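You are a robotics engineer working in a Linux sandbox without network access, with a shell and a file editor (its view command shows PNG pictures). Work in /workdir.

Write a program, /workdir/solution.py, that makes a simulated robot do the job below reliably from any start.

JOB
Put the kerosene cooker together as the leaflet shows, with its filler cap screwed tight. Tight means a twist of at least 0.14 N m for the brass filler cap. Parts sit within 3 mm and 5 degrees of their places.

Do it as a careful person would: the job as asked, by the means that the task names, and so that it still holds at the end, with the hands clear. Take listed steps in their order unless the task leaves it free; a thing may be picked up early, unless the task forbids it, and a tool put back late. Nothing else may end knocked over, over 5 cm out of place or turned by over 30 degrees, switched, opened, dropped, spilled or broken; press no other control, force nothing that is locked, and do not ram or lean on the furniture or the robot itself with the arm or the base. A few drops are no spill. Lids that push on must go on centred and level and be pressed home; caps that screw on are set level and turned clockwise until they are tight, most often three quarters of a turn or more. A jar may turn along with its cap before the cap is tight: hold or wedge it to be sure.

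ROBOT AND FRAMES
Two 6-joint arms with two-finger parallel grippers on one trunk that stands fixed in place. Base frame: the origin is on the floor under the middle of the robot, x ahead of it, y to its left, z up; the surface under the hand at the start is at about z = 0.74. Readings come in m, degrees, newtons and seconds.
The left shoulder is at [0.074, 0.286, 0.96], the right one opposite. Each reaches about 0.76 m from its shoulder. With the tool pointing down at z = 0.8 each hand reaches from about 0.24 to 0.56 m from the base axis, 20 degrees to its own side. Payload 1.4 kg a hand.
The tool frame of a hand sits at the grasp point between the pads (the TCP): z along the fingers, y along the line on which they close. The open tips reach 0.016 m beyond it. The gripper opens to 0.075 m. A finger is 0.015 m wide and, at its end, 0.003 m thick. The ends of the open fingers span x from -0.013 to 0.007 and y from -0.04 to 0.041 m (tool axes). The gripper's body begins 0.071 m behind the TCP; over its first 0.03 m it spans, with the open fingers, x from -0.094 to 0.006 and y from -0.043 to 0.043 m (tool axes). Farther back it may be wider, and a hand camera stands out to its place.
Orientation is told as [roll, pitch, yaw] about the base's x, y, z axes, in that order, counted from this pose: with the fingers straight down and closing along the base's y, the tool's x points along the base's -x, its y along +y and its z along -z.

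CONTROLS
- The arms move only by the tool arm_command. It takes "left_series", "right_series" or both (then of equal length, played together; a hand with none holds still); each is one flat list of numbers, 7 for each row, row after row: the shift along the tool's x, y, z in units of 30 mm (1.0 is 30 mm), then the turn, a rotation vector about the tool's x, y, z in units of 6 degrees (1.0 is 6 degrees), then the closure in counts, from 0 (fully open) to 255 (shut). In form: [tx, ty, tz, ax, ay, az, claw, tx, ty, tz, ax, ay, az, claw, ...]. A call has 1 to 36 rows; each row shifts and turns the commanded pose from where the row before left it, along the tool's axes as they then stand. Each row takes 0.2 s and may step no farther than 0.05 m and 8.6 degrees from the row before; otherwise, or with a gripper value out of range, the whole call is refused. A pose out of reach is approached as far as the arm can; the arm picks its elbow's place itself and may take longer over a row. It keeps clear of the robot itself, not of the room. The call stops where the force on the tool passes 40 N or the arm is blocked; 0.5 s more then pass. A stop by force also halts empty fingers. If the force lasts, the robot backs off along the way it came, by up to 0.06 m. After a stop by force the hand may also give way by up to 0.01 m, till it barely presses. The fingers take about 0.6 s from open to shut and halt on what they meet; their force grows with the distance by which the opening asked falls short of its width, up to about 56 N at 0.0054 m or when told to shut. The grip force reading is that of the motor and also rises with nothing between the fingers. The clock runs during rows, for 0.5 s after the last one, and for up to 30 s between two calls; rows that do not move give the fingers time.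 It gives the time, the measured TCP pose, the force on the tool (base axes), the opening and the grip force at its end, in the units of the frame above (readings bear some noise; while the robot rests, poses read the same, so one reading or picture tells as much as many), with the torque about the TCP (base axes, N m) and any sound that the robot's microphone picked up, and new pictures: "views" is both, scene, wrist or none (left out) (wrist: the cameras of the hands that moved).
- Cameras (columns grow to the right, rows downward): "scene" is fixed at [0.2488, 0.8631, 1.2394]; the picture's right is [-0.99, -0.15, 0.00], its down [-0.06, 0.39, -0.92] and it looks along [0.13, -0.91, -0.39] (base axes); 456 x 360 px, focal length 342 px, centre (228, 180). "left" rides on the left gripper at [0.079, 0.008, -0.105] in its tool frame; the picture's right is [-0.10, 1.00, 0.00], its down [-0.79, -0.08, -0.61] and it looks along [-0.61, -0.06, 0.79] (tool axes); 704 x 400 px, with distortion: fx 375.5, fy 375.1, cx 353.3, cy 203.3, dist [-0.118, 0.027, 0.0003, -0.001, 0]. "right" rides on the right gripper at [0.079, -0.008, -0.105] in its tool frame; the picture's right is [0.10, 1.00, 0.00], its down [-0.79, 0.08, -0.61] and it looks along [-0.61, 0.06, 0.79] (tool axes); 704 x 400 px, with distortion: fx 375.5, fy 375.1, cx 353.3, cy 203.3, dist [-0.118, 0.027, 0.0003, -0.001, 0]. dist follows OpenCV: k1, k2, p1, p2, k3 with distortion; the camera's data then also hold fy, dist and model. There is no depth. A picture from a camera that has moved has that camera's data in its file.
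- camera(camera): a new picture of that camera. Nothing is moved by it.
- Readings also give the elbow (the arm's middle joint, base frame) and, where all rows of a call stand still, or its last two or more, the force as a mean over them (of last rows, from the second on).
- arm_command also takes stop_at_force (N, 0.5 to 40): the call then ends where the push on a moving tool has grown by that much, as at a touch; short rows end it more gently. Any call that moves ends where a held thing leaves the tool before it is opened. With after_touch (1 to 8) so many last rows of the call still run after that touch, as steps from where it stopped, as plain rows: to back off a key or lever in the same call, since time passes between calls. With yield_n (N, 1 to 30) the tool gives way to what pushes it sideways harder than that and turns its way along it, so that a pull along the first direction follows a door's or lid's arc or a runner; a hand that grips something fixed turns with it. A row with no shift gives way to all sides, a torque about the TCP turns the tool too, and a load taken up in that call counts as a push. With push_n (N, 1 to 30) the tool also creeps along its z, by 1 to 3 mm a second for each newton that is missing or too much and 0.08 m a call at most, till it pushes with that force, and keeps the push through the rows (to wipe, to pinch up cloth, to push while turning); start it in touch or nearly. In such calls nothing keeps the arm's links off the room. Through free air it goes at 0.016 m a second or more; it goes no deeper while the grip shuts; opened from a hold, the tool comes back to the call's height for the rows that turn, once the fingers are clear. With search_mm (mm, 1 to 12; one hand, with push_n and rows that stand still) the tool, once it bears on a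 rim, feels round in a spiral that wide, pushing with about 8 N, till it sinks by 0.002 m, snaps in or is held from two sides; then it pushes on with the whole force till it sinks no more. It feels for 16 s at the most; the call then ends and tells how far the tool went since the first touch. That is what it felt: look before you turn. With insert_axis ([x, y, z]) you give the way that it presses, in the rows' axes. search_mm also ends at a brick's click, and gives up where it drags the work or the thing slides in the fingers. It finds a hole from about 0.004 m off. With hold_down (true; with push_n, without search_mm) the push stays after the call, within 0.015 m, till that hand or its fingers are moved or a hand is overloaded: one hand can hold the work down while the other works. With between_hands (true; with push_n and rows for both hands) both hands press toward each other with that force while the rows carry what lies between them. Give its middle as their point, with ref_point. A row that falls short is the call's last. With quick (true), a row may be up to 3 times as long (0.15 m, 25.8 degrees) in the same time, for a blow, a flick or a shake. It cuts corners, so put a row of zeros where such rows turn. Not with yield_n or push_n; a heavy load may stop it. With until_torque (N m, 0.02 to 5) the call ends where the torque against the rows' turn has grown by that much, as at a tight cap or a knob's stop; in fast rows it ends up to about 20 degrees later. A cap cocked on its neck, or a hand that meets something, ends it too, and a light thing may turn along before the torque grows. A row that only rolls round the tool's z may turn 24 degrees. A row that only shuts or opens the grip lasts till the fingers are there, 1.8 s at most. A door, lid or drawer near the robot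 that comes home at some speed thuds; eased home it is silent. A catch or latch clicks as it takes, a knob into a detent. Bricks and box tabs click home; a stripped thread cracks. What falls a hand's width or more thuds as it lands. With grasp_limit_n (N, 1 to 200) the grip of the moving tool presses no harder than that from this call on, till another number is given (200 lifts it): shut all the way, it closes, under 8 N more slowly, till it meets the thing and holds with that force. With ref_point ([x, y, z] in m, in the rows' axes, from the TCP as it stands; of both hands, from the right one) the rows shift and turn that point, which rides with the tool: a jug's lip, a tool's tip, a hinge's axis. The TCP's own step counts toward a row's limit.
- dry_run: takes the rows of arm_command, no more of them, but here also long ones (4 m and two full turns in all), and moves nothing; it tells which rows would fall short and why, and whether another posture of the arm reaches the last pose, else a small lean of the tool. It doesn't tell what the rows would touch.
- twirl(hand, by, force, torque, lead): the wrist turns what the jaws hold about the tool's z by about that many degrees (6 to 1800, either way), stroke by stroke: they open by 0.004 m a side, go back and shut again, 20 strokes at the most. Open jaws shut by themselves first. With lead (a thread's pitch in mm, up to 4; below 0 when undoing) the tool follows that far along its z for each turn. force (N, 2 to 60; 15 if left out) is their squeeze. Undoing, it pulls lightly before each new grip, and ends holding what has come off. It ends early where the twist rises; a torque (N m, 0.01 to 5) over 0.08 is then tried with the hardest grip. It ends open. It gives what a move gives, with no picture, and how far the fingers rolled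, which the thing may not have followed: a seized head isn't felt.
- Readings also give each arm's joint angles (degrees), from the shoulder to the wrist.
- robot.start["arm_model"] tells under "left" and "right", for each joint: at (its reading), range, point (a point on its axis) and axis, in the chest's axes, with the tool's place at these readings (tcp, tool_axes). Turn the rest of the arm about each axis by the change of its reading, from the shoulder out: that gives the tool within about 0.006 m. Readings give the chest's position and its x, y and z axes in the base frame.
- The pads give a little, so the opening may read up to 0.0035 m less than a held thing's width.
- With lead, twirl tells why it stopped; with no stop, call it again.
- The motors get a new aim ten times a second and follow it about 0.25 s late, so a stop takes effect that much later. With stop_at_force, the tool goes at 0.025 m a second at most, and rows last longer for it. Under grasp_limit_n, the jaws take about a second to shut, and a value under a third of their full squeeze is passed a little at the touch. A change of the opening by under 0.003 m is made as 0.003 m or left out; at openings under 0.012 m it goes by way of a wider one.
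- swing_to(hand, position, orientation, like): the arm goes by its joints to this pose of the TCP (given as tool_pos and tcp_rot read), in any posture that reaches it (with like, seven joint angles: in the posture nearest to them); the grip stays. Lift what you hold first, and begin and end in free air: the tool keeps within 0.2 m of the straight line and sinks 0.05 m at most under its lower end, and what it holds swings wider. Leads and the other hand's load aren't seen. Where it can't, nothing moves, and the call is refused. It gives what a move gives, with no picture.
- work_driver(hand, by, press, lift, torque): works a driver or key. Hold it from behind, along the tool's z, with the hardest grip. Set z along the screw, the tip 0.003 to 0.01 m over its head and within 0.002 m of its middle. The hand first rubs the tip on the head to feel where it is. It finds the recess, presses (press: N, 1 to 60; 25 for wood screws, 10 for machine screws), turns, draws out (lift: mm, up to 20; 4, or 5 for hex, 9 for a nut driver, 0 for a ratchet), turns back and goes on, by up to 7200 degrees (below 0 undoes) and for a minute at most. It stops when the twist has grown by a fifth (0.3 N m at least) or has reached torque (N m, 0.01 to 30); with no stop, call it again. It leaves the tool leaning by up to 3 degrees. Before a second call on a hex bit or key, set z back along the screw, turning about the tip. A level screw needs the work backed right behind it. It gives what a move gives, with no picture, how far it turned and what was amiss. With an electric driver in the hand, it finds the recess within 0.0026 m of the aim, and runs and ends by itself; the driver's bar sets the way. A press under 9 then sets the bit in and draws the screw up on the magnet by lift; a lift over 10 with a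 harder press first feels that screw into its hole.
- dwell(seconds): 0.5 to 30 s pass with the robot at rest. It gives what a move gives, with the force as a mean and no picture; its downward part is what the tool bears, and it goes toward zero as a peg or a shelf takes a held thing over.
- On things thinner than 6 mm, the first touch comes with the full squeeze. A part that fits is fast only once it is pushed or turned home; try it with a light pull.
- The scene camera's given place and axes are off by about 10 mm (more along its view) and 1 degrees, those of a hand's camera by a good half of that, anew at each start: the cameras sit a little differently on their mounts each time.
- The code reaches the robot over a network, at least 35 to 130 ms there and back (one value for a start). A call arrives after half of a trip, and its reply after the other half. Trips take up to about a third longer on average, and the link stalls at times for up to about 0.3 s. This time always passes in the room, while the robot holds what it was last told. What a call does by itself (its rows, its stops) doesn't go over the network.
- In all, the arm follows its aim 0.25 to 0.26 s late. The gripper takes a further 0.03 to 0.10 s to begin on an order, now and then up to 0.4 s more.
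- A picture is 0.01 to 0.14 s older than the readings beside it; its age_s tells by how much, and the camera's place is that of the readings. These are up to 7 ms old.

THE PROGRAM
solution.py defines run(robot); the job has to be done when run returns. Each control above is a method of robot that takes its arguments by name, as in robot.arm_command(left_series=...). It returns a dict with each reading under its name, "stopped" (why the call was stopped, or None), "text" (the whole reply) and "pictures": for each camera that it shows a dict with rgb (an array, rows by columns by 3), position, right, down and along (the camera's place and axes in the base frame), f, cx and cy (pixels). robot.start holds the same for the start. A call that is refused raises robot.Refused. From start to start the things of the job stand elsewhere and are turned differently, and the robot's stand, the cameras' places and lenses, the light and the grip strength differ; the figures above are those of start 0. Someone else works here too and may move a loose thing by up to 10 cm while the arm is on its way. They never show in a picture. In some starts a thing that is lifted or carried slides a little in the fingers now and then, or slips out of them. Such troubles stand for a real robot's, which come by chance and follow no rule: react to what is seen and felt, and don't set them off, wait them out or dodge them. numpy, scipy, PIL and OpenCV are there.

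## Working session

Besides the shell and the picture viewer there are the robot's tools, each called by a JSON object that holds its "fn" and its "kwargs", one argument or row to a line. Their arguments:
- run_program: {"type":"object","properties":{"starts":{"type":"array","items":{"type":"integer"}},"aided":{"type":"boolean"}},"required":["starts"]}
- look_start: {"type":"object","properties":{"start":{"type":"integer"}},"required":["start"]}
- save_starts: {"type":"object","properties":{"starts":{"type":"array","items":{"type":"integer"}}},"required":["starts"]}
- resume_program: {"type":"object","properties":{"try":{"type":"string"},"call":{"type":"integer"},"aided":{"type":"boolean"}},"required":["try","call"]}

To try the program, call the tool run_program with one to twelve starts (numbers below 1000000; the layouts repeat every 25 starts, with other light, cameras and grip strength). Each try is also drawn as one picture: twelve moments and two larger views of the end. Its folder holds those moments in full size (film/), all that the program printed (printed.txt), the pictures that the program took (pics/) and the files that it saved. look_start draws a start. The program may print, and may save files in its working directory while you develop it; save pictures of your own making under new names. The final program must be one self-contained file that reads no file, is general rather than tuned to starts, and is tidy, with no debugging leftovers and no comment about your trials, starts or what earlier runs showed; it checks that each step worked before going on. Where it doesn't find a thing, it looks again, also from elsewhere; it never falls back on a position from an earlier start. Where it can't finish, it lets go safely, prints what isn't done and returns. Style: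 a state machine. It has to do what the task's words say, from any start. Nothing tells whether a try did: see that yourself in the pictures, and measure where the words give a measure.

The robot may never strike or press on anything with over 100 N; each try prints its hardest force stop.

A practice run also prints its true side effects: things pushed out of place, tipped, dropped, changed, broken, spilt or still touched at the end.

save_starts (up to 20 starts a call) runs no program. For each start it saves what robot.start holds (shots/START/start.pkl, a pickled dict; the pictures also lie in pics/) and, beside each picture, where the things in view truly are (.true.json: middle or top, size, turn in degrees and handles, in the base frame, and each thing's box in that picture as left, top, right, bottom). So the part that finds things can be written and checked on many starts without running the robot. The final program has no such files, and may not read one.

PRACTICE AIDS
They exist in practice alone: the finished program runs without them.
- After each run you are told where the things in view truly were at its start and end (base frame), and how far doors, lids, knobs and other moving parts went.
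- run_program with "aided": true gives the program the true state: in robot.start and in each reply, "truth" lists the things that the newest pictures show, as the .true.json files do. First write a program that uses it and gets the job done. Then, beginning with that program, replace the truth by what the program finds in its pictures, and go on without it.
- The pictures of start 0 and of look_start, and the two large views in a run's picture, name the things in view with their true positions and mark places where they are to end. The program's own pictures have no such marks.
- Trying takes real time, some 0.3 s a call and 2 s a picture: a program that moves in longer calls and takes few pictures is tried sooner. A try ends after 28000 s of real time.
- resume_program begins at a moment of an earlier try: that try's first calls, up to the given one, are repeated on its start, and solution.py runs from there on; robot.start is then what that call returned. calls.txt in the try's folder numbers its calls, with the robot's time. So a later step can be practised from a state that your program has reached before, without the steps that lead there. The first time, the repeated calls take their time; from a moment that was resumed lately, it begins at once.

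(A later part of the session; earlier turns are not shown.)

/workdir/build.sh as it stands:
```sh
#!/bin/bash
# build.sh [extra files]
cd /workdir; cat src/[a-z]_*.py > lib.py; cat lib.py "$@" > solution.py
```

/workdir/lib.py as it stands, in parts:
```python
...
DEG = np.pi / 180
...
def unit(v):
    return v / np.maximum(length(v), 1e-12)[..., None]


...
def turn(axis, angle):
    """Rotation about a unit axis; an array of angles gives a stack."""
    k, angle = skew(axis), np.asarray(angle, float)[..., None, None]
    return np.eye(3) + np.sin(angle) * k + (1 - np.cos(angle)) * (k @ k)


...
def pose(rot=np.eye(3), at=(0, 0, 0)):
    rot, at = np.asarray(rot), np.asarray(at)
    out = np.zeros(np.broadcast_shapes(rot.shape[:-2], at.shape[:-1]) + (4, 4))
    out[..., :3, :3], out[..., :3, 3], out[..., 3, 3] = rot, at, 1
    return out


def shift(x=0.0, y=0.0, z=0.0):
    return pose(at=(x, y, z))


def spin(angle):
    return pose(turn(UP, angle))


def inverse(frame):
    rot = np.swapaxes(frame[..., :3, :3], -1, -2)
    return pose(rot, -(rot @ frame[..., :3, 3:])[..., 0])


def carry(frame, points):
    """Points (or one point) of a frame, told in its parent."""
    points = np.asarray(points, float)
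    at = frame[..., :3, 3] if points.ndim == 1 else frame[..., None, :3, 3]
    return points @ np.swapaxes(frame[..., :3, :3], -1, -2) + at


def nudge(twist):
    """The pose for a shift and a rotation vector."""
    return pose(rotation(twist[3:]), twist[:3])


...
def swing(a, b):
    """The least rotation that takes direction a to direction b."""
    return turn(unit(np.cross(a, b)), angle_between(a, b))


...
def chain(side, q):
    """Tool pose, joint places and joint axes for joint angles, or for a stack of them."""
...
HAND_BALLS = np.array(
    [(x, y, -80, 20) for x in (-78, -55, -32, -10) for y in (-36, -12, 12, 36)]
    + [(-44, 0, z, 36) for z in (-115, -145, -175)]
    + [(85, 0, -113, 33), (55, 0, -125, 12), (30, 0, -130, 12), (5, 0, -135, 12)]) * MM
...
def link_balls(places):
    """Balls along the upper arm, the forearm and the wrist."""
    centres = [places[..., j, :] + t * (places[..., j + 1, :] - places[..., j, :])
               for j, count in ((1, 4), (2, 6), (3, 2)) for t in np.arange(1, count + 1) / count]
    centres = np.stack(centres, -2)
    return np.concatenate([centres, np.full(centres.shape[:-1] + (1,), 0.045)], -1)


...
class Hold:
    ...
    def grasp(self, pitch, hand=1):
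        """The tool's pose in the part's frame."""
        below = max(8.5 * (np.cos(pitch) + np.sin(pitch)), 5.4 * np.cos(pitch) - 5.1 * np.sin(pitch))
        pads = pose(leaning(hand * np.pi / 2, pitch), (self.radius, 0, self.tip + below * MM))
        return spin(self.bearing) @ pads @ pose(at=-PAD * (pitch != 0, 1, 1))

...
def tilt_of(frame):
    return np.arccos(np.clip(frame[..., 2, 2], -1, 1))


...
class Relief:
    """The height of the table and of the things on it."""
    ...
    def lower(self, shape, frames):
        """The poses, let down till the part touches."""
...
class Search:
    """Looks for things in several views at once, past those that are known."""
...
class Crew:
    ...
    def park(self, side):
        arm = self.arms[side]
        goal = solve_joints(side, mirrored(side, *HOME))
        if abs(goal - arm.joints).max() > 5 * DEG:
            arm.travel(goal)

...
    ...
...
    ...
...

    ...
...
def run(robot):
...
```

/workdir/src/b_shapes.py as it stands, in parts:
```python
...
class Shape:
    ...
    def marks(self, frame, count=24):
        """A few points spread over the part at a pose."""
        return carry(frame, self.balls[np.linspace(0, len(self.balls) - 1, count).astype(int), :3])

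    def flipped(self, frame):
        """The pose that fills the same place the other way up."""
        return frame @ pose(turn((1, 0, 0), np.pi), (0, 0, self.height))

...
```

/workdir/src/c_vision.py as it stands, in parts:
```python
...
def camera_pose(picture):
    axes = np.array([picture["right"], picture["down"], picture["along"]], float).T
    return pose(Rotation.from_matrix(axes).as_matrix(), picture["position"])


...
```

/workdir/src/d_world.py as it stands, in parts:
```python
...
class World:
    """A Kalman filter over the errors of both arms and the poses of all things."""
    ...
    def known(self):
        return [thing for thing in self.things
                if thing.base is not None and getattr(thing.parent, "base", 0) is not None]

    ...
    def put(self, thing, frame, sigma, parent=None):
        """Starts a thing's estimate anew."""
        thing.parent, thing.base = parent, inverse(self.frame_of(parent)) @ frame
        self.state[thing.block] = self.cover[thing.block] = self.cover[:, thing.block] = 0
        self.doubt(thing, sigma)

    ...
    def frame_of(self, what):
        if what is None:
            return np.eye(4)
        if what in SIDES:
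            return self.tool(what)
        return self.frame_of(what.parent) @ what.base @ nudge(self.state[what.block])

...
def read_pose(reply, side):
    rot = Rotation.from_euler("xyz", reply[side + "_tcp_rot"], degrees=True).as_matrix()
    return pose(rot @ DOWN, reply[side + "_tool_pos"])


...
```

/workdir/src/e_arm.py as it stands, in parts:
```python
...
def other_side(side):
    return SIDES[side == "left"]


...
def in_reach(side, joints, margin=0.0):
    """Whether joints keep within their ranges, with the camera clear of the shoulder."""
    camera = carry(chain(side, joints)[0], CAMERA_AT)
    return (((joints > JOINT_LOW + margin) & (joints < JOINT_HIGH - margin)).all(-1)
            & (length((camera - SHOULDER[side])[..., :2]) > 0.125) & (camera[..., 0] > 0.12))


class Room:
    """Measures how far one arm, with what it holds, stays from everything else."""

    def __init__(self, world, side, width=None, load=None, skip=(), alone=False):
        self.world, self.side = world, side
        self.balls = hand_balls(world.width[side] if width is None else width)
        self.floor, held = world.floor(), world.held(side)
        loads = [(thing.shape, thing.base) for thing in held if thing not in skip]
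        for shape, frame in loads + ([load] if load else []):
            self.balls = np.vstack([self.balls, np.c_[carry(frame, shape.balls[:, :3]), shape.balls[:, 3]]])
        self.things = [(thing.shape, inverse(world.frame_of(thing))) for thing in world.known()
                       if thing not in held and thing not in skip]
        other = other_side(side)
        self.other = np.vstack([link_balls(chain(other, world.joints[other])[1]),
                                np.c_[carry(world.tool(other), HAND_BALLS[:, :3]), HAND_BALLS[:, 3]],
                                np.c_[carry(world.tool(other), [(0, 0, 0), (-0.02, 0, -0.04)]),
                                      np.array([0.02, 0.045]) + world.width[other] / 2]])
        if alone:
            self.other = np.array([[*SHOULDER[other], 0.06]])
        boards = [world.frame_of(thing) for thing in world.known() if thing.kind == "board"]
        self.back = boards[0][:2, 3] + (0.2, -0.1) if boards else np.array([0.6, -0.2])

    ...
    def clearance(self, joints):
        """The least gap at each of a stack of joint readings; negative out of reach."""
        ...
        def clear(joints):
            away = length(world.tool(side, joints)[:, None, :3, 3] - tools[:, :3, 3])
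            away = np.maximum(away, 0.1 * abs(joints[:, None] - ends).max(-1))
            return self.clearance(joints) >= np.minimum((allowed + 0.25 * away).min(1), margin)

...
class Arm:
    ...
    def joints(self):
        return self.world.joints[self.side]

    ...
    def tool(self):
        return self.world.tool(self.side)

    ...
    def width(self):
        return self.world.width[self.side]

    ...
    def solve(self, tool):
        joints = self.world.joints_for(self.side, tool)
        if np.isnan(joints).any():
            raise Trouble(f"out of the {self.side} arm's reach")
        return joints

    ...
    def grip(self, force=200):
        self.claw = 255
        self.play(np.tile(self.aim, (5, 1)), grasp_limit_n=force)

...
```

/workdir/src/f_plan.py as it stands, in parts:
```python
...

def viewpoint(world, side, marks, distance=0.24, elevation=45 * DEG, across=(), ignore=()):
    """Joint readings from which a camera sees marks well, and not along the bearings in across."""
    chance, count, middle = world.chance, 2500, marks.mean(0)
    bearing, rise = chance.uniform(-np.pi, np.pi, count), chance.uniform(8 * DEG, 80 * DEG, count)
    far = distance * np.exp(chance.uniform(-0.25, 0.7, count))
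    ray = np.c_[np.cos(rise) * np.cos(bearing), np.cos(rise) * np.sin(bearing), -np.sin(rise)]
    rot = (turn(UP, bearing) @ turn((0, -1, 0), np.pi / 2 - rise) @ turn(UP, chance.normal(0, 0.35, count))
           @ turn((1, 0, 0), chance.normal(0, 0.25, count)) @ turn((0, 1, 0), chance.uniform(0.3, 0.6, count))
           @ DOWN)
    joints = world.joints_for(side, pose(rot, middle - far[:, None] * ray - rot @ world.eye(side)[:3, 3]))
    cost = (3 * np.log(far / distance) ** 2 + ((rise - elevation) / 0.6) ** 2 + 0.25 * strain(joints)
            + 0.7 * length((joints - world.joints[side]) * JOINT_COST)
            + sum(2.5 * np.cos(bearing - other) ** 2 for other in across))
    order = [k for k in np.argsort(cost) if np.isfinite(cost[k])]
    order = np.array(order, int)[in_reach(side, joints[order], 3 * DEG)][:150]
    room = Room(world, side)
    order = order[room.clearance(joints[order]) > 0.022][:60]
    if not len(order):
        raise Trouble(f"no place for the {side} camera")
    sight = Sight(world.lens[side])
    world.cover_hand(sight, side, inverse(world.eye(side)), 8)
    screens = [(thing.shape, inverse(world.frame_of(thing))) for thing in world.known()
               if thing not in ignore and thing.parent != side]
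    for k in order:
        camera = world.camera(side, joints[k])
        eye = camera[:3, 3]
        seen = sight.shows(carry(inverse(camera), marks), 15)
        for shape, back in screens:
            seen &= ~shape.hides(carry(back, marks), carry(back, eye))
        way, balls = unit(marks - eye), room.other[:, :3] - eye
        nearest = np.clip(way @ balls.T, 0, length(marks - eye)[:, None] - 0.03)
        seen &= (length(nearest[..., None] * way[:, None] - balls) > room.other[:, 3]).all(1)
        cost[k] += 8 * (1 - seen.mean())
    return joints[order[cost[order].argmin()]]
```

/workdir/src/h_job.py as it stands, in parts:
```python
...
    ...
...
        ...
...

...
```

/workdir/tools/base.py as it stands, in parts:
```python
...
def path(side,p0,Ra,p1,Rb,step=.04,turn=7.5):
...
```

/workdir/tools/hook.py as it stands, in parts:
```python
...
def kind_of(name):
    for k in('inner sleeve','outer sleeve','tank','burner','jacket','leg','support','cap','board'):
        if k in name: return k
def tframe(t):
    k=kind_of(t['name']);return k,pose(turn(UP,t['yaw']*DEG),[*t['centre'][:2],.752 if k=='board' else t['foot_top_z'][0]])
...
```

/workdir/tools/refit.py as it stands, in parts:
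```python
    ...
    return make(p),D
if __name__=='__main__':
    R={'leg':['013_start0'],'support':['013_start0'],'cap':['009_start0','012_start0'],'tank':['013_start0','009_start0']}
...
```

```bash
            if guess is not None and length(middle - guess) < 0.02 and found(thing.kind, score):
                search.place(thing, frame)
                world.recall(views[-2:])
                return
            doubted += [] if guess is None else [guess]
            if found(thing.kind, 1.6 * score) and all(length(middle - place) > 0.02 for place in doubted):
                guess, marks = middle, thing.shape.marks(frame)
                wishes = {"distance": 0.17 + thing.shape.reach, "across": [bearing_of(views[-1], middle)]}
            else:
                guess, marks = None, search.unseen(thing.last_place)
                wishes = {"distance": 0.32, "elevation": 55 * DEG}
            side = min(free, key=lambda side: length(marks.mean(0) - SHOULDER[side]))
            if other_side(side) in free:
                self.park(other_side(side))
            views.append(self.look(side, marks, **wishes))
        raise Trouble(f"the {thing.kind} is not to be found")


# ---------------------------------------------------------------- the job

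IN_HAND, SLID = spread(0.7, 0.7, 0.7, 0.8, 0.8, 0.8), spread(2, 2, 2, 2, 2, 2)
CAP_TRAVEL = 4.5 * MM
TIGHT = 0.2
TRIES = 6


class Step:
    """One part and its seat on the tank (mm)."""

    def __init__(self, thing, x, y, z):
        self.thing, self.hold, self.seat = thing, HOLDS[thing.kind], shift(x * MM, y * MM, z * MM)
        self.done, self.troubles = False, 0


class Job(Crew):
    """The state machine. Each state is a method that gives the next one."""

    def __init__(self, robot):
        super().__init__(robot)
        self.refused = robot.Refused
        leaflet = ([("cap", *NECK, 65), ("burner", 0, 0, 55), ("inner sleeve", 0, 0, 99),
                    ("outer sleeve", 0, 0, 99), ("jacket", 0, 0, 99)]
                   + [("leg", x, y, 57) for x, y, _ in SOCKETS] + [("support", 0, 0, 190)])
        self.steps = [Step(self.world.add(kind), *seat) for kind, *seat in leaflet]
        self.legs = [step for step in self.steps if step.thing.kind == "leg"]
        self.step, self.arm, self.trouble = self.steps[0], self.arms["left"], None
        self.grasp = self.way = self.aside = None
        self.misses = 0

    def run(self):
        state = self.survey
        while state:
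            try:
                state = state()
            except (Trouble, self.refused) as trouble:
                self.trouble = str(trouble)
                self.step.troubles += 1
                state = self.recover if self.step.troubles < TRIES else self.finish

    # What the states have in common.

    @property
    def part(self):
        return self.step.thing

    @property
    def helper(self):
        return other_side(self.arm.side)

    @property
    def middle(self):
        return carry(self.world.frame_of(self.part), self.part.shape.middle)

    def seat(self, step):
        """Where a part is to go. The support goes where the tops of the legs are."""
        seat = self.world.frame_of(self.tank) @ step.seat
        if step.thing.kind == "support" and all(leg.done for leg in self.legs):
            tops = [carry(inverse(seat) @ self.world.frame_of(leg.thing), (0, 0, 0.145)) @ (1, 1j, 0)
                    for leg in self.legs]
            eyes = [leg.seat[:3, 3] @ (1, 1j, 0) for leg in self.legs]
            seat = seat @ shift(np.mean(tops).real, np.mean(tops).imag) @ spin(np.angle(np.vdot(eyes, tops)))
        return seat

    def offset(self, step):
        """How a part is off its seat: aside at its foot, upward, and in angle."""
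        frame = inverse(self.seat(step)) @ self.world.frame_of(step.thing)
        yaw = 0 if step.thing.shape.round else (np.arctan2(frame[1, 0], frame[0, 0]) + np.pi / 4) % (np.pi / 2) - np.pi / 4
        return length(frame[:2, 3]), frame[2, 3], max(tilt_of(frame), abs(yaw))

    def seated(self, step, within=2 * MM, angle=4 * DEG):
        aside, high, askew = self.offset(step)
        return aside < within and high < within and askew < angle

    def over_seat(self, height):
        """The tool's pose that holds the part at a height over its seat."""
        return shift(z=height) @ self.seat(self.step) @ self.way @ inverse(self.part.base)

    def at_part(self, gap=None):
        """The tool's pose to grasp the loose part, or a gap short of the fingers reaching it."""
        frame = self.world.frame_of(self.part)
        outward, depth = way_in(self.part, frame, frame @ self.grasp)
        return pose(at=outward * (0 if gap is None else depth + gap)) @ frame @ self.grasp

    def measure(self, sigma):
        """Pictures the part with both cameras; tells in how many it shows."""
        self.world.doubt(self.part, sigma)
        return sum(self.snap(side, self.part).scores.get(self.part, 0) >= SEEN
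                   for side in (self.arm.side, self.helper))

    def watch(self, marks):
        """Has the helper look at the part and the tank, across the working hand's line of sight."""
        ray = self.world.camera(self.arm.side)[:3, 2]
        across = [np.arctan2(ray[1], ray[0])]
        for _ in range(3):
            view = self.look(self.helper, marks, self.part, distance=0.2, elevation=30 * DEG,
                             across=across, ignore=[self.part])
            if min(view.scores.get(self.part, 0), view.scores.get(self.tank, 0)) >= SEEN:
                return True
            across.append(bearing_of(view, self.middle))
        return False

    def let_go(self, parent):
        """Opens the fingers round the part, which rests on something, and backs off."""
        frame, arm = self.world.frame_of(self.part), self.arm
        outward, depth = way_in(self.part, frame, arm.tool)
        self.world.put(self.part, frame, SLID, parent)
        arm.way_out = outward * (depth + 0.015)
        arm.set_width(self.step.hold.opening)
        arm.back_off()

    def set_down(self, place):
        """Takes the held part to a free place on the board and leaves it there."""
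        arm, part = self.arm, self.part
        arm.travel(arm.solve(shift(z=0.03) @ place @ inverse(part.base)))
        self.world.doubt(part, SLID)
        self.snap(arm.side, part)
        arm.settle(shift(z=0.008) @ place @ inverse(part.base), 1.5 * MM)
        arm.creep(shift(z=-MM) @ place @ inverse(part.base))
        arm.bear(-self.step.hold.weight, self.middle)
        self.let_go(None)
        self.world.lose(part)

    # The states.

    def survey(self):
        """Finds the tank, the board and every part."""
        world = self.world
        views = self.tour(min(8 * self.step.troubles, 16))
        self.find_tank_and_board(views)
        search = Search(world, views)
        holes = sorted(world.frame_of(self.board) @ np.array(RACK_HOLES), key=lambda hole: hole[0, 3])
        sockets = sorted((leg.seat for leg in self.legs), key=lambda seat: -(world.frame_of(self.tank) @ seat)[0, 3])
        for leg, hole, socket in zip(self.legs, holes, sockets):
            leg.seat = socket
            if found("leg", search.rate("leg", hole[None], 2)[0]):
                search.place(leg.thing, hole)
        unsure = []
        for thing in sorted(world.things, key=lambda thing: -thing.shape.radius):
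            if thing.base is None:
                score, frame = search.find(thing.kind)
                if found(thing.kind, score) and thing.kind != "leg":
                    search.place(thing, frame)
                if thing.base is None or thing.kind == "cap" or tilt_of(frame) > 2 * DEG:
                    unsure.append(thing)
        for thing in unsure:
            self.seek(thing, views)
        return self.next_step

    def next_step(self):
        """Takes up the first step that is not done, once all loose things' places are known."""
        for thing in self.world.things:
            if thing.base is None or thing.missed >= 4 and thing.parent is None and thing is not self.board:
                self.seek(thing)
        self.step = next((step for step in self.steps if not step.done), self.step)
        if self.step.done:
            return self.inspect
        if self.part.kind == "cap" and self.seated(self.step):
            return self.screw
        return self.approach

    def approach(self):
        """Chooses a grasp and brings the open fingers over the part, making sure it is still there."""
        world, part, seat = self.world, self.part, self.seat(self.step)
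        plan = plan_seating(world, part, world.frame_of(part), seat)
        _, side, turned, grasp, self.aside = (*plan, None) if plan else plan_detour(world, part, seat)
        self.arm, self.grasp = self.arms[side], inverse(world.frame_of(part)) @ turned @ grasp
        return self.pick if self.reach_part() else self.next_step

    def reach_part(self):
        arm, world, part = self.arm, self.world, self.part
        self.park(self.helper)
        arm.claw = claw_for(self.step.hold.opening)
        gaps = np.array([0.06, 0.045, 0.03, 0.015])
        goals = world.joints_for(arm.side, np.array([self.at_part(gap) for gap in gaps]))
        arm.travel(goals[np.minimum(Room(world, arm.side, self.step.hold.opening).clearance(goals), 0.015).argmax()])
        arm.rest()
        world.doubt(part, spread(1, 1, 0.2, 0.2, 0.2, 1))
        far = self.snap(arm.side, part).scores.get(part, 0)
        near = 0
        if far >= 0.6 * SEEN:
            arm.settle(self.at_part(0.008), 2 * MM)
            near = self.snap(arm.side, part).scores.get(part, far)
        if near < SEEN:
            world.lose(part)
            raise Trouble(f"the {part.kind} is not where it was")
        arm.settle(self.at_part(0.004), 1.2 * MM)
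        arm.way_out = (self.at_part(0.015) - self.at_part())[:3, 3]
        arm.creep(self.at_part(), 0.012)
        return True

    def pick(self):
        """Shuts the fingers and lifts the part."""
        arm, world, part, hold = self.arm, self.world, self.part, self.step.hold
        self.snap(arm.side)
        frame = world.frame_of(part)
        arm.grip()
        if not max(hold.thick - 4 * MM, 0.4 * hold.thick) < arm.width < hold.thick + 3 * MM:
            world.lose(part)
            arm.set_width(hold.opening)
            raise Trouble(f"the fingers did not close on the {part.kind} as they should")
        world.put(part, frame, SLID, arm.side)
        arm.way_out = 0.03 * UP
        arm.bear(hold.weight, self.middle)
        arm.back_off()
        self.snap(arm.side, part)
        return self.carry_over if self.aside is None else self.put_aside

    def put_aside(self):
        """Sets the part down on the board, to take it anew."""
        arm, part = self.arm, self.part
        if self.aside is None:
            places = list(free_places(self.world, part, arm.side, inverse(part.base)))
            if not places:
                raise Trouble(f"no place to set the {part.kind} down")
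            place = min(places, key=lambda pair: pair[0])[1]
        else:
            frames = self.aside @ spin(self.step.hold.ways)
            room = Room(self.world, arm.side, self.step.hold.opening, skip=[part], alone=True)
            place = best_reach(room, part, frames, inverse(part.base))[1]
        self.aside = None
        self.park(self.helper)
        self.set_down(place)
        return self.next_step

    def carry_over(self):
        """Brings the part over its seat."""
        arm, world, part, hold = self.arm, self.world, self.part, self.step.hold
        room = Room(world, arm.side, hold.opening, skip=[part], alone=True)
        cost, frame = best_seating(room, part, self.seat(self.step), inverse(part.base))
        if not np.isfinite(cost):
            return self.put_aside
        self.way, self.misses = inverse(self.seat(self.step)) @ frame, 0
        self.park(self.helper)
        goals = world.joints_for(arm.side, np.array([self.over_seat(hold.clear + gap) for gap in (0.03, 0.015)]))
        arm.travel(goals[0 if in_reach(arm.side, goals[0], 2 * DEG) else 1])
        arm.rest()
        world.doubt(part, SLID)
        if self.snap(arm.side, part).scores.get(self.tank, SEEN) < 0.6 * SEEN and self.tank.missed >= 2:
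            self.seek(self.tank)
            return self.carry_over
        arm.settle(self.over_seat(hold.clear + 0.008), 2 * MM)
        low = self.over_seat(hold.lead) @ part.base
        if not self.watch(np.vstack([part.shape.marks(world.frame_of(part), 12), part.shape.marks(low),
                                     carry(low, part.shape.balls[part.shape.balls[:, 2] < 0.008, :3][:12])])):
            raise Trouble(f"the {part.kind} and its seat do not both show")
        return self.align

    def align(self):
        """Centres the part just over its seat, as both cameras see it."""
        arm, hold = self.arm, self.step.hold
        if self.offset(self.step)[1] > hold.lead + 0.02:
            arm.settle(self.over_seat(hold.clear + 0.004), 1.5 * MM)
            arm.way_out = hold.clear * UP
            arm.creep(self.over_seat(hold.lead + 0.006), 0.02)
            arm.resync()
        for _ in range(5):
            arm.settle(self.over_seat(hold.lead + 0.004))
            seen = self.measure(IN_HAND)
            aside, high, askew = self.offset(self.step)
            if seen == 2 and aside < MM and askew < 1.5 * DEG:
                break
        if not seen:
            raise Trouble(f"the {self.part.kind} does not show over its seat")
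        return self.lower

    def lower(self):
        """Lets the part down; if it does not go home, lifts it to try again."""
        arm, hold = self.arm, self.step.hold
        arm.way_out = (hold.clear + 0.01) * UP
        arm.creep(self.over_seat(0))
        for force in (2, 5):
            arm.press(hold.weight + force, self.middle)
            if self.measure(IN_HAND) and self.seated(self.step, 1.7 * MM):
                return self.release
        self.misses += 1
        if self.misses > 3:
            raise Trouble(f"the {self.part.kind} does not go home")
        arm.creep(self.over_seat(hold.lead + 0.005), 0.012)
        arm.resync()
        self.measure(SLID)
        return self.align

    def release(self):
        self.arm.bear(-self.step.hold.weight, self.middle)
        self.let_go(self.tank)
        return self.check

    def check(self):
        """Makes sure that the part has stayed in its seat."""
        part = self.part
        if not self.measure(IN_HAND) and not self.watch(part.shape.marks(self.world.frame_of(part))):
            self.world.lose(part)
            raise Trouble(f"the {part.kind} did not stay in its seat")
        if not self.seated(self.step, 2.5 * MM):
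            raise Trouble(f"the {part.kind} sits askew")
        self.step.done = part.kind != "cap"
        return self.next_step

    def screw(self):
        """Turns the cap clockwise, stroke by stroke, till it is down and the twist holds."""
        world, cap, hold = self.world, self.part, self.step.hold
        side, first, span = plan_strokes(world, cap, self.seat(self.step))
        arm, grasp = self.arms[side], hold.grasp(0)

        def tools(start, end):
            angles = first - np.linspace(start, end, int(abs(end - start) / (7 * DEG)) + 2)
            return shift(z=self.offset(self.step)[1]) @ self.seat(self.step) @ spin(angles) @ grasp

        self.arm, self.grasp = arm, inverse(world.frame_of(cap)) @ tools(0, 0)[0]
        self.reach_part()
        self.watch(cap.shape.marks(world.frame_of(cap)))
        force, twists = 28, []
        for stroke in range(20):
            arm.grip(force)
            for start, end in itertools.pairwise(np.linspace(0, span, 4)):
                arm.sweep(tools(start, end), 2)
                twists.append(arm.reply[side + "_moment"][2])
                if min(twists[-2:]) >= TIGHT:
                    break
            arm.sweep(tools(end, end))
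            arm.set_width(hold.opening)
            world.doubt(cap, spread(0.2, 0.2, 0.7, 0.2, 0.2, 0))
            if twists[-1] > TIGHT / 2:
                world.doubt(self.tank, spread(2, 2, 0, 0, 0, 3))
                force = min(force + 8, 60)
            if stroke % 2 or twists[-1] > TIGHT / 2:
                self.snap(self.helper, self.tank)
            if min(twists[-2:]) >= TIGHT:
                break
            arm.sweep(tools(end, 0))
        arm.back_off()
        self.measure(IN_HAND)
        if min(twists[-2:]) < TIGHT or self.offset(self.step)[1] > -CAP_TRAVEL / 3 or not self.seated(self.step):
            raise Trouble("the cap is not screwed down tight")
        self.step.done = True
        return self.next_step

    def inspect(self):
        """Looks at the finished cooker from both sides."""
        marks = np.vstack([step.thing.shape.marks(self.world.frame_of(step.thing), 5) for step in self.steps])
        for step in self.steps:
            self.world.doubt(step.thing, IN_HAND)
        for side in SIDES:
            self.park(other_side(side))
            self.look(side, marks, distance=0.3, elevation=35 * DEG, ignore=self.world.things)
        for step in self.steps:
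            step.done = self.seated(step, 3 * MM, 5 * DEG)
        self.trouble = "not all parts sit in their places"
        return self.finish

    def recover(self):
        """Gets the hands into the open after trouble, and goes on from what is known."""
        for arm in self.arms.values():
            arm.resync()
            arm.back_off()
        if self.board.base is None:
            return self.survey
        if self.world.held(self.arm.side):
            self.aside = None
            return self.put_aside if self.step.troubles % 2 == 0 else self.carry_over
        return self.next_step

    def finish(self):
        """Sets down what is held, takes the hands clear and tells what is not done."""
        chores = [arm.back_off for arm in self.arms.values()]
        if self.world.held(self.arm.side):
            self.aside = None
            chores.append(self.put_aside)
        for chore in chores + [functools.partial(self.park, side) for side in (self.arm.side, self.helper)]:
            try:
                chore()
            except (Trouble, self.refused) as trouble:
                print(f"While clearing up: {trouble}.")
        left = [step.thing.kind for step in self.steps if not step.done]
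        print(f"Not done: {', '.join(left)}; {self.trouble}." if left else "The cooker is assembled, its cap tight.")


def run(robot):
    Job(robot).run()
E
python3 - <<'E'
def sub(p,*pairs):
    s=open(p).read()
    for a,b in pairs:
        assert s.count(a)==1,(p,a,s.count(a));s=s.replace(a,b)
    open(p,'w').write(s)
sub('/workdir/src/e_arm.py',('''        self.claw = int(np.clip(255 * (1 - width / OPEN), 0, 255))
''','''        self.claw = claw_for(width)
'''),('''def in_reach(''','''def claw_for(width):
    return int(np.clip(255 * (1 - width / OPEN), 0, 255))


def in_reach('''))
sub('/workdir/src/f_plan.py',('''def viewpoint(''','''def plan_strokes(world, cap, seat):
    """The arm to screw the cap with, the bearing at which its strokes begin, and their length."""
    hold, plans = HOLDS["cap"], []
    for side in SIDES:
        room = Room(world, side, hold.opening, skip=[cap], alone=True)
        costs = posture_costs(room, seat @ spin(-ANY_WAY) @ hold.grasp(0), (0, 0.012, 0.035))
        for count in range(4, 11):
            worst = np.max([np.roll(costs, -k) for k in range(count + 1)], 0)
            plans.append((worst.min() + 12 / count, side, -ANY_WAY[worst.argmin()], ANY_WAY[count]))
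    cost, *plan = min(plans)
    if not np.isfinite(cost):
        raise Trouble("no hand can turn the cap")
    return plan


def viewpoint('''))
E
cat > tools/hook.py <<'E'


# ======== development harness
import pickle, time as _time, traceback
np.set_printoptions(precision=1,suppress=True,linewidth=200)
_print=print;_F=[]
def dprint(*a,**k):
    if not _F: _F.append(open('dev.txt','w'))
    _print(*a,file=_F[0],flush=True)
PICS=[];TRUTH={};_U=spread(1,1,1,1,1,1);NOTES=[]
def kind_of(name):
    for k in('inner sleeve','outer sleeve','tank','burner','jacket','leg','support','cap','board'):
        if k in name: return k
def tframe(t):
    k=kind_of(t['name']);return k,pose(turn(UP,t['yaw']*DEG),[*t['centre'][:2],.752 if k=='board' else t['foot_top_z'][0]])
class Spy:
    def __init__(s,r): s.r=r;s.start=r.start;s.n=0;s.truth=r.start.get('truth');s.last=r.start;s.pic=None;s.Refused=r.Refused
    def __getattr__(s,name):
        def call(**k):
            r=getattr(s.r,name)(**k);s.n+=1
            if name=='camera': s.truth=r.get('truth');s.pic=r['pictures'][k['camera']]
            elif 'clock' in r:
                s.last=r
                if r.get('stopped'): dprint('  STOP',s.n,r['stopped']);NOTES.append('STOP%d'%s.n)
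                snd=[l for l in r['text'].split('\n') if 'sound' in l.lower() or 'heard' in l.lower()]
                if snd: dprint('  SOUND',s.n,snd);NOTES.append('SND%d'%s.n)
            return r
        return call
def terr(c,thing):
    """estimate less truth, both relative to the tank"""
    w=c.world;T=[t for t in SPY.truth or [] if kind_of(t['name'])==thing.kind]
    for t in SPY.truth or []:
        if kind_of(t['name'])=='tank': TRUTH['tank']=tframe(t)[1]
    if not T or c.tank.base is None or 'tank' not in TRUTH: return ''
    if thing.base is None: return f"{thing.kind} lost: "+str([(t['centre'],t['tilt']) for t in T])
    F=inverse(w.frame_of(c.tank))@w.frame_of(thing);m=carry(F,(0,0,thing.shape.height/2))
    t=min(T,key=lambda t:length(carry(inverse(TRUTH['tank']),t['centre'])-m));tm=carry(inverse(TRUTH['tank']),t['centre'])
    return f"| true {tm*1e3} tilt {t['tilt']} yaw {t['yaw']} err {(m-tm)*1e3} est tilt {angle_between(F[:3,2],UP)/DEG:.1f}"
def dump(w): return (w.state.copy(),w.cover.astype(np.float32),[(t.kind,t.base,t.parent if not isinstance(t.parent,Thing) else w.things.index(t.parent)) for t in w.things])
_snap=Crew.snap
def snap(c,side,focus=None):
    w=c.world;pre=dump(w)
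    view=_snap(c,side,focus);pic=dict(SPY.pic);pic['rgb']=cv2.imencode('.png',pic['rgb'])[1]
    PICS.append(dict(side=side,pic=pic,truth=SPY.truth,joints=dict(w.joints),width=dict(w.width),pre=pre,call=SPY.n,cam=w.camera(side),frames=[(t.kind,w.frame_of(t)) for t in w.known()],focus=focus and w.things.index(focus),scores={w.things.index(t):s for t,s in view.scores.items()}))
    o=''
    if c.part.base is not None and c.tank.base is not None and length(np.array(c.offset(c.step)[:2]))<.12: a,h,k=c.offset(c.step);o=f'off {a*1e3:.1f} {h*1e3:.1f} {k/DEG:.1f}'
    dprint(f'  p{len(PICS)-1} c{SPY.n} {side[0]} w{w.width[side]*1e3:.1f}',' '.join('%s%.0f'%(t.kind[:3].upper() if t is c.part else t.kind[:1],100*s) for t,s in view.scores.items()),o,terr(c,c.part))
    return view
Crew.snap=snap
def _wrap(name):
    f=getattr(Job,name)
    def g(c,*a,**k):
        dprint(f'{name} [{c.part.kind}] c{SPY.n} t{SPY.last["clock"]:.0f} cpu{_time.process_time():.0f} {c.arm.side} q{c.arm.joints/DEG}',*[x.kind for x in a if isinstance(x,Thing)])
        try: return f(c,*a,**k)
        except Trouble as e:
            if not getattr(e,'told',0): e.told=1;dprint('  TROUBLE',e);NOTES.append(f'c{SPY.n}:{e}')
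            raise
    setattr(Job,name,g)
for _n in 'survey seek approach pick put_aside carry_over align lower release check screw inspect recover finish'.split(): _wrap(_n)
_sweep=Arm.sweep
def sweep(a,tools,push=0.):
    _sweep(a,tools,push)
    if push: dprint(f'   sweep c{SPY.n} M{np.array(a.reply[a.side+"_moment"])*100} F{a.reply[a.side+"_contact_force"]} w{a.width*1e3:.1f} g{a.reply[a.side+"_grip_force"]} j6 {a.joints[5]/DEG:.0f} lag {(a.aim-a.joints)/DEG}')
Arm.sweep=sweep
def run(robot):
    global SPY
    SPY=Spy(robot);c=Job(SPY)
    try: globals().get('experiment',Job.run)(c)
    except Exception: dprint(traceback.format_exc());_print(traceback.format_exc()[-400:])
    finally:
        _print(f'c{SPY.n} p{len(PICS)} t{SPY.last["clock"]:.0f} cpu{_time.process_time():.0f}',NOTES)
        pickle.dump(dict(start=dict(robot.start),pics=PICS),open('log.pkl','wb'))
E
./build.sh tools/hook.py; python3 -c "import solution"; wc -l lib.py
```

```text
2150 lib.py
```

```bash
cd /workdir/tools; cat > fake.py <<'E'
"""kinematic stand-in for the robot, to catch plain bugs before a real try"""
import sys,pickle,json,time;sys.path.insert(0,'/workdir')
import numpy as np, solution as S
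from scipy.spatial.transform import Rotation
class Fake:
    class Refused(Exception): pass
    def __init__(s,st):
        s.start=pickle.load(open(f'/workdir/shots/{st}/start.pkl','rb'));T={}
        for c in['scene','left','right']:
            for t in json.load(open(f'/workdir/shots/{st}/pics/000_{c}.true.json'))['things']: T[t['name'],tuple(t['centre'])]=t
        s.T0=list(T.values());s.T={k:S.read_pose(s.start,k) for k in S.SIDES};s.w={k:.075 for k in S.SIDES};s.t=0;s.job=None;s.sw=0
        s.M={k:S.inverse(s.T[k])@S.camera_pose(s.start['pictures'][k]) for k in S.SIDES}
    def reply(s):
        r=dict(s.start,clock=round(s.t,1),text='',stopped=None)
        for k in S.SIDES: r[k+'_tool_pos']=s.T[k][:3,3];r[k+'_tcp_rot']=Rotation.from_matrix(s.T[k][:3,:3]@S.DOWN).as_euler('xyz',degrees=True);r[k+'_width']=s.w[k];r[k+'_moment']=[0,0,.25*(s.sw>3)]
        return r
    def arm_command(s,**k):
        c=s.job
        if k.get('grasp_limit_n',200)<100:
            s.sw+=1
            if s.sw==3: c.part.base=S.shift(z=-.004)@c.part.base
        for side in S.SIDES:
            for r in np.reshape(k.get(side+'_series',[]),(-1,7)):
                assert np.linalg.norm(r[:3])*.03<=.05 and np.linalg.norm(r[3:6])*6<=8.6
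                s.T[side]=s.T[side]@S.nudge(np.r_[r[:3]*.03,r[3:6]*6*S.DEG]);s.w[side]=max(.075*(1-r[6]/255),c.step.hold.thick*(side==c.arm.side));s.t+=.2
        s.t+=.5;return s.reply()
    def camera(s,camera):
        C=s.T[camera]@s.M[camera];p=dict(s.start['pictures'][camera],position=C[:3,3],right=C[:3,0],down=C[:3,1],along=C[:3,2]);p['rgb']=p['rgb'][:]*0+100
        return dict(pictures={camera:p})
def seeded(c):
    w=c.world;left=list(w.things);srch=S.Search(w,[])
    for t in sorted(R.T0,key=lambda t:('board' not in t['name'],t['centre'][0])):
        k=S.kind_of(t['name'])
        if k:
            th=next(x for x in left if x.kind==k);left.remove(th);F=S.tframe(t)[1]
            if t['tilt']==180: F=th.shape.flipped(F)
            elif t['tilt']:
                R_=S.spin(S.ANY_WAY)@S.pose(S.turn((1,0,0),t['tilt']*S.DEG))@S.spin(t['yaw']*S.DEG)@S.pose(at=-th.shape.middle);C=S.pose(at=t['centre'])@R_;L=S.Relief(w).lower(th.shape,C);F=L[L[:,2,3].argmin()]
            w.put(th,F,S.ON_LEVEL)
    for th in left: print('missing',th.kind);w.put(th,S.shift(.4,-.3,.752),S.ON_LEVEL)
    so=sorted((l.seat for l in c.legs),key=lambda s:-(w.frame_of(c.tank)@s)[0,3])
    for l,s in zip(c.legs,so): l.seat=s
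    for side in S.SIDES: c.park(side)
    return c.next_step
def observe(w,view,things=None): view.camera=w.camera(view.side);view.scores={t:1 for t in w.known()}
_lose=S.World.lose
def lose(w,t):
    if t.base is not None: t.F=w.frame_of(t)
    _lose(w,t)
def seek(c,t,views=()):
    F=t.F;ax=S.UP if S.tilt_of(F)<.8 else S.unit(F[:3,2]*(1,1,0));c.world.put(t,S.Relief(c.world).lower(t.shape,S.pose(S.swing(F[:3,2],ax)@F[:3,:3],F[:3,3])),S.ON_LEVEL);print('  set at',F[:3,3]*1e3,S.tilt_of(F)/S.DEG)
def experiment(c): R.job=c;c.run()
_pick=S.Job.pick
def pick(c):
    out.append(f'{c.part.kind[:3]}:{c.arm.side[0]}{np.arctan2(np.hypot(*c.grasp[:2,2]),-c.grasp[2,2])/S.DEG:.0f}');return _pick(c)
if __name__=='__main__':
    S.World.observe=observe;S.World.fit_fingers=lambda *a:1;S.Job.survey=seeded;S.Job.seek=seek;S.World.lose=lose;S.experiment=experiment;S.Job.pick=pick
    S.pickle=type('p',(),dict(dump=lambda *a:0))
    for st in sys.argv[1:]: t=time.time();R=Fake(int(st));out=[];S.NOTES.clear();S.PICS.clear();print('==',st);S.run(R);print(*out,'cpu %.0f'%(time.time()-t))
E
export OMP_NUM_THREADS=1; python3 fake.py 0; grep -v '^  p' dev.txt | head -40
```

```text
== 0
Not done: cap, burner, inner sleeve, outer sleeve, jacket, leg, leg, leg, leg, support; no place for the left camera.
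c85 p24 t186 cpu2 ['c43:no place for the left camera', 'c51:no place for the left camera', 'c59:no place for the left camera', 'c67:no place for the left camera', 'c75:no place for the left camera', 'c83:no place for the left camera']
cap:r0 cpu 1
approach [cap] c2 t7 cpu0 left q[ 33.7  -8.4 107.   66.5  92.2   8.4]
pick [cap] c9 t23 cpu1 right q[ 11.4  32.4 114.1  33.5  89.9   1.4]
carry_over [cap] c14 t30 cpu1 right q[ 11.4  28.1 112.3  39.7  89.9   1.4]
align [cap] c22 t45 cpu1 right q[35.2 37.2 84.8 58.  89.7  5.2]
lower [cap] c25 t49 cpu1 right q[35.2 37.5 85.2 57.2 89.7  5.2]
release [cap] c30 t58 cpu1 right q[35.2 38.8 86.6 54.7 89.7  5.2]
check [cap] c33 t64 cpu1 right q[35.2 36.7 83.  60.6 89.7  5.2]
screw [cap] c35 t64 cpu1 right q[35.2 36.7 83.  60.6 89.7  5.2]
  TROUBLE no place for the left camera
recover [cap] c43 t86 cpu1 right q[ 41.9  33.4  95.8  50.7  89.6 -63.1]
screw [cap] c44 t90 cpu1 right q[ 41.8  30.8  92.2  56.9  89.6 -63.2]
  TROUBLE no place for the left camera
recover [cap] c51 t104 cpu1 right q[ 41.9  33.4  95.8  50.7  89.6 -63.1]
screw [cap] c52 t108 cpu1 right q[ 41.8  30.8  92.2  56.9  89.6 -63.2]
  TROUBLE no place for the left camera
recover [cap] c59 t122 cpu1 right q[ 41.9  33.4  95.8  50.7  89.6 -63.1]
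screw [cap] c60 t126 cpu1 right q[ 41.8  30.8  92.2  56.9  89.6 -63.2]
  TROUBLE no place for the left camera
recover [cap] c67 t140 cpu1 right q[ 41.9  33.4  95.8  50.7  89.6 -63.1]
screw [cap] c68 t144 cpu1 right q[ 41.8  30.8  92.2  56.9  89.6 -63.2]
  TROUBLE no place for the left camera
recover [cap] c75 t158 cpu1 right q[ 41.9  33.4  95.8  50.7  89.6 -63.1]
screw [cap] c76 t162 cpu1 right q[ 41.8  30.8  92.2  56.9  89.6 -63.2]
  TROUBLE no place for the left camera
finish [cap] c83 t176 cpu1 right q[ 41.9  33.4  95.8  50.7  89.6 -63.1]
```

```bash
cd /workdir; cat > tools/ed.py <<'E'
def sub(p,*pairs):
    p='/workdir/'+p;s=open(p).read()
    for a,b in pairs:
        assert s.count(a)==1,(p,a,s.count(a));s=s.replace(a,b)
    open(p,'w').write(s)
def between(p,a,b,new):
    p='/workdir/'+p;s=open(p).read();assert s.count(a)==1,(p,a,s.count(a));i=s.index(a);j=s.index(b,i+len(a)) if b else len(s)
    open(p,'w').write(s[:i]+new+s[j:])
E
cd tools; python3 - <<'E'
from ed import *
between('src/e_arm.py','        self.other = np.vstack([link_balls','        if alone:','''        self.other = arm_balls(world, other, world.joints[other])
''')
sub('src/e_arm.py',('''class Room:''','''def arm_balls(world, side, joints):
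    """Coarse balls round an arm and its hand."""
    fingers = np.array([(0, 0, 0, 0.02), (-0.02, 0, -0.04, 0.045)]) + (0, 0, 0, world.width[side] / 2)
    hand = np.vstack([HAND_BALLS, fingers])
    return np.vstack([link_balls(chain(side, joints)[1]),
                      np.c_[carry(world.tool(side, joints), hand[:, :3]), hand[:, 3]]])


class Room:'''))
sub('src/f_plan.py',('''across=(), ignore=()):
    """Joint readings from which a camera sees marks well, and not along the bearings in across."""''',
'''across=(), ignore=(), swept=()):
    """Joint readings from which a camera sees marks well, and not along the bearings in across.

    ignore: things that do not count as being in the way; swept: readings that the other arm will pass.
    """'''),
('''    order = np.array(order, int)[in_reach(side, joints[order], 3 * DEG)][:150]
    room = Room(world, side)
    order = order[room.clearance(joints[order]) > 0.022][:60]
    if not len(order):
''','''    room = Room(world, side)
    other = room.other
    room.other = np.vstack([other] + [arm_balls(world, other_side(side), passed) for passed in swept])
    order = list(itertools.islice(
        (k for k in order if in_reach(side, joints[k], 3 * DEG) and room.clearance(joints[[k]]) > 0.022), 60))
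    if not order:
'''),
('room.other[:, :3] - eye','other[:, :3] - eye'),('> room.other[:, 3])','> other[:, 3])'))
sub('src/h_job.py',('def watch(self, marks):','def watch(self, marks, swept=()):'),('across=across, ignore=[self.part])','across=across, ignore=[self.part], swept=swept)'),
('self.watch(cap.shape.marks(world.frame_of(cap)))','self.watch(cap.shape.marks(world.frame_of(cap)), arm.solve(tools(0, span)[::-3]))'))
E
cd ..; ./build.sh tools/hook.py; cd tools; export OMP_NUM_THREADS=1; for s in 0 1 2 3 4 5 6 7 8 9 ; do python3 fake.py $s; done
```

```text
== 0
  set at [ 335.2 -300.   748.6] 0.8478042922206389
  set at [ 335.2 -300.   748.6] 0.847833587819341
Not done: burner, inner sleeve, outer sleeve, jacket, leg, leg, leg, leg, support; the burner does not go home.
c538 p226 t1004 cpu10 ['c155:the burner does not go home', 'c221:the burner does not go home', 'c308:the burner does not go home', 'c374:the burner does not go home', 'c461:the burner does not go home', 'c527:the burner does not go home']
cap:r0 bur:r10 bur:r10 bur:r10 cpu 10
== 1
  set at [ 340.5 -180.3  765.8] 100.21305261559675
While clearing up: no place to set the cap down.
Not done: cap, burner, inner sleeve, outer sleeve, jacket, leg, leg, leg, leg, support; the cap does not go home.
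c321 p137 t591 cpu8 ['c104:the cap does not go home', 'c175:the cap does not go home', 'c176:no place to set the cap down', 'c246:the cap does not go home', 'c247:no place to set the cap down', 'c316:the cap does not go home', 'c317:no place to set the cap down']
cap:r136 cap:r70 cpu 8
== 2
missing board
  set at [ 339.5 -220.2  751.6] 0.10331776727113601
  set at [ 339.5 -220.2  751.6] 0.10332314616678578
Not done: cap, burner, inner sleeve, outer sleeve, jacket, leg, leg, leg, leg, support; the cap does not go home.
c463 p207 t796 cpu11 ['c79:the cap does not go home', 'c145:the cap does not go home', 'c232:the cap does not go home', 'c298:the cap does not go home', 'c385:the cap does not go home', 'c451:the cap does not go home']
cap:r10 cap:r10 cap:r10 cpu 11
== 3
  set at [379.5  59.4 751. ] 0.16235832924030794
  set at [379.5  59.4 751. ] 0.1623580797485885
Not done: cap, burner, inner sleeve, outer sleeve, jacket, leg, leg, leg, leg, support; the cap does not go home.
c463 p207 t790 cpu7 ['c79:the cap does not go home', 'c145:the cap does not go home', 'c232:the cap does not go home', 'c298:the cap does not go home', 'c385:the cap does not go home', 'c451:the cap does not go home']
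cap:r10 cap:r10 cap:r10 cpu 7
== 4
  set at [ 339.5 -140.3  751.5] 0.11292155566440322
  set at [299.3  60.7 751.4] 0.19853692088311617
  set at [335.2 300.  748.6] 0.8469297119097741
  set at [335.2 300.  748.6] 0.846931084855848
Not done: burner, inner sleeve, outer sleeve, jacket, leg, leg, leg, leg, support; the burner does not go home.
c854 p364 t1552 cpu17 ['c80:the cap does not go home', 'c147:the cap does not go home', 'c237:the cap does not go home', 'c305:the cap does not go home', 'c469:the burner does not go home', 'c535:the burner does not go home', 'c623:the burner does not go home', 'c690:the burner does not go home', 'c777:the burner does not go home', 'c843:the burner does not go home']
cap:r10 cap:l20 cap:l0 bur:l10 bur:l10 bur:l10 cpu 17
== 5
  set at [ 339.5 -220.2  751.6] 0.10332287840999234
  set at [ 339.5 -220.2  751.6] 0.1033231461562035
Not done: cap, burner, inner sleeve, outer sleeve, jacket, leg, leg, leg, leg, support; the cap does not go home.
c465 p207 t793 cpu10 ['c80:the cap does not go home', 'c146:the cap does not go home', 'c233:the cap does not go home', 'c299:the cap does not go home', 'c386:the cap does not go home', 'c452:the cap does not go home']
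cap:r10 cap:r10 cap:r10 cpu 10
== 6
  set at [339.5  20.5 751.3] 0.13581097565599573
  set at [370.9 300.  746.9] 1.6095703838064797
  set at [370.9 300.  746.9] 1.6095742111542999
Not done: burner, inner sleeve, outer sleeve, jacket, leg, leg, leg, leg, support; the burner does not go home.
c719 p295 t1304 cpu11 ['c79:the cap does not go home', 'c147:the cap does not go home', 'c317:the burner does not go home', 'c386:the burner does not go home', 'c477:the burner does not go home', 'c547:the burner does not go home', 'c638:the burner does not go home', 'c708:the burner does not go home']
cap:l10 cap:l0 bur:l20 bur:l20 bur:l20 cpu 11
== 7
  set at [338.7 140.7 751.1] 0.311433510874471
  set at [339.5 220.2 751.6] 0.10332279542700978
  set at [374.9 300.  747.8] 0.933737071978226
  set at [374.9 300.  747.8] 0.9337371003111247
Not done: burner, inner sleeve, outer sleeve, jacket, leg, leg, leg, leg, support; the burner does not go home.
c860 p364 t1555 cpu13 ['c79:the cap does not go home', 'c148:the cap does not go home', 'c236:the cap does not go home', 'c304:the cap does not go home', 'c470:the burner does not go home', 'c537:the burner does not go home', 'c625:the burner does not go home', 'c692:the burner does not go home', 'c780:the burner does not go home', 'c848:the burner does not go home']
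cap:l36 cap:l10 cap:l0 bur:l10 bur:l10 bur:l10 cpu 13
== 8
missing board
  set at [ 331.2 -300.   747.7] 1.528850914915945
  set at [ 331.2 -300.   747.7] 1.5283234917130222
Not done: burner, inner sleeve, outer sleeve, jacket, leg, leg, leg, leg, support; the burner does not go home.
c557 p226 t1035 cpu9 ['c160:the burner does not go home', 'c229:the burner does not go home', 'c318:the burner does not go home', 'c387:the burner does not go home', 'c476:the burner does not go home', 'c545:the burner does not go home']
cap:r0 bur:r20 bur:r20 bur:r20 cpu 9
== 9
  set at [339.5 140.3 751.5] 0.11291754214427135
  set at [370.9 300.  746.9] 1.6122195883385704
  set at [370.9 300.  746.9] 1.6122207677020763
Not done: burner, inner sleeve, outer sleeve, jacket, leg, leg, leg, leg, support; the burner does not go home.
c722 p295 t1314 cpu11 ['c80:the cap does not go home', 'c148:the cap does not go home', 'c319:the burner does not go home', 'c390:the burner does not go home', 'c482:the burner does not go home', 'c552:the burner does not go home', 'c642:the burner does not go home', 'c711:the burner does not go home']
cap:l10 cap:l0 bur:l20 bur:l20 bur:l20 cpu 11
```

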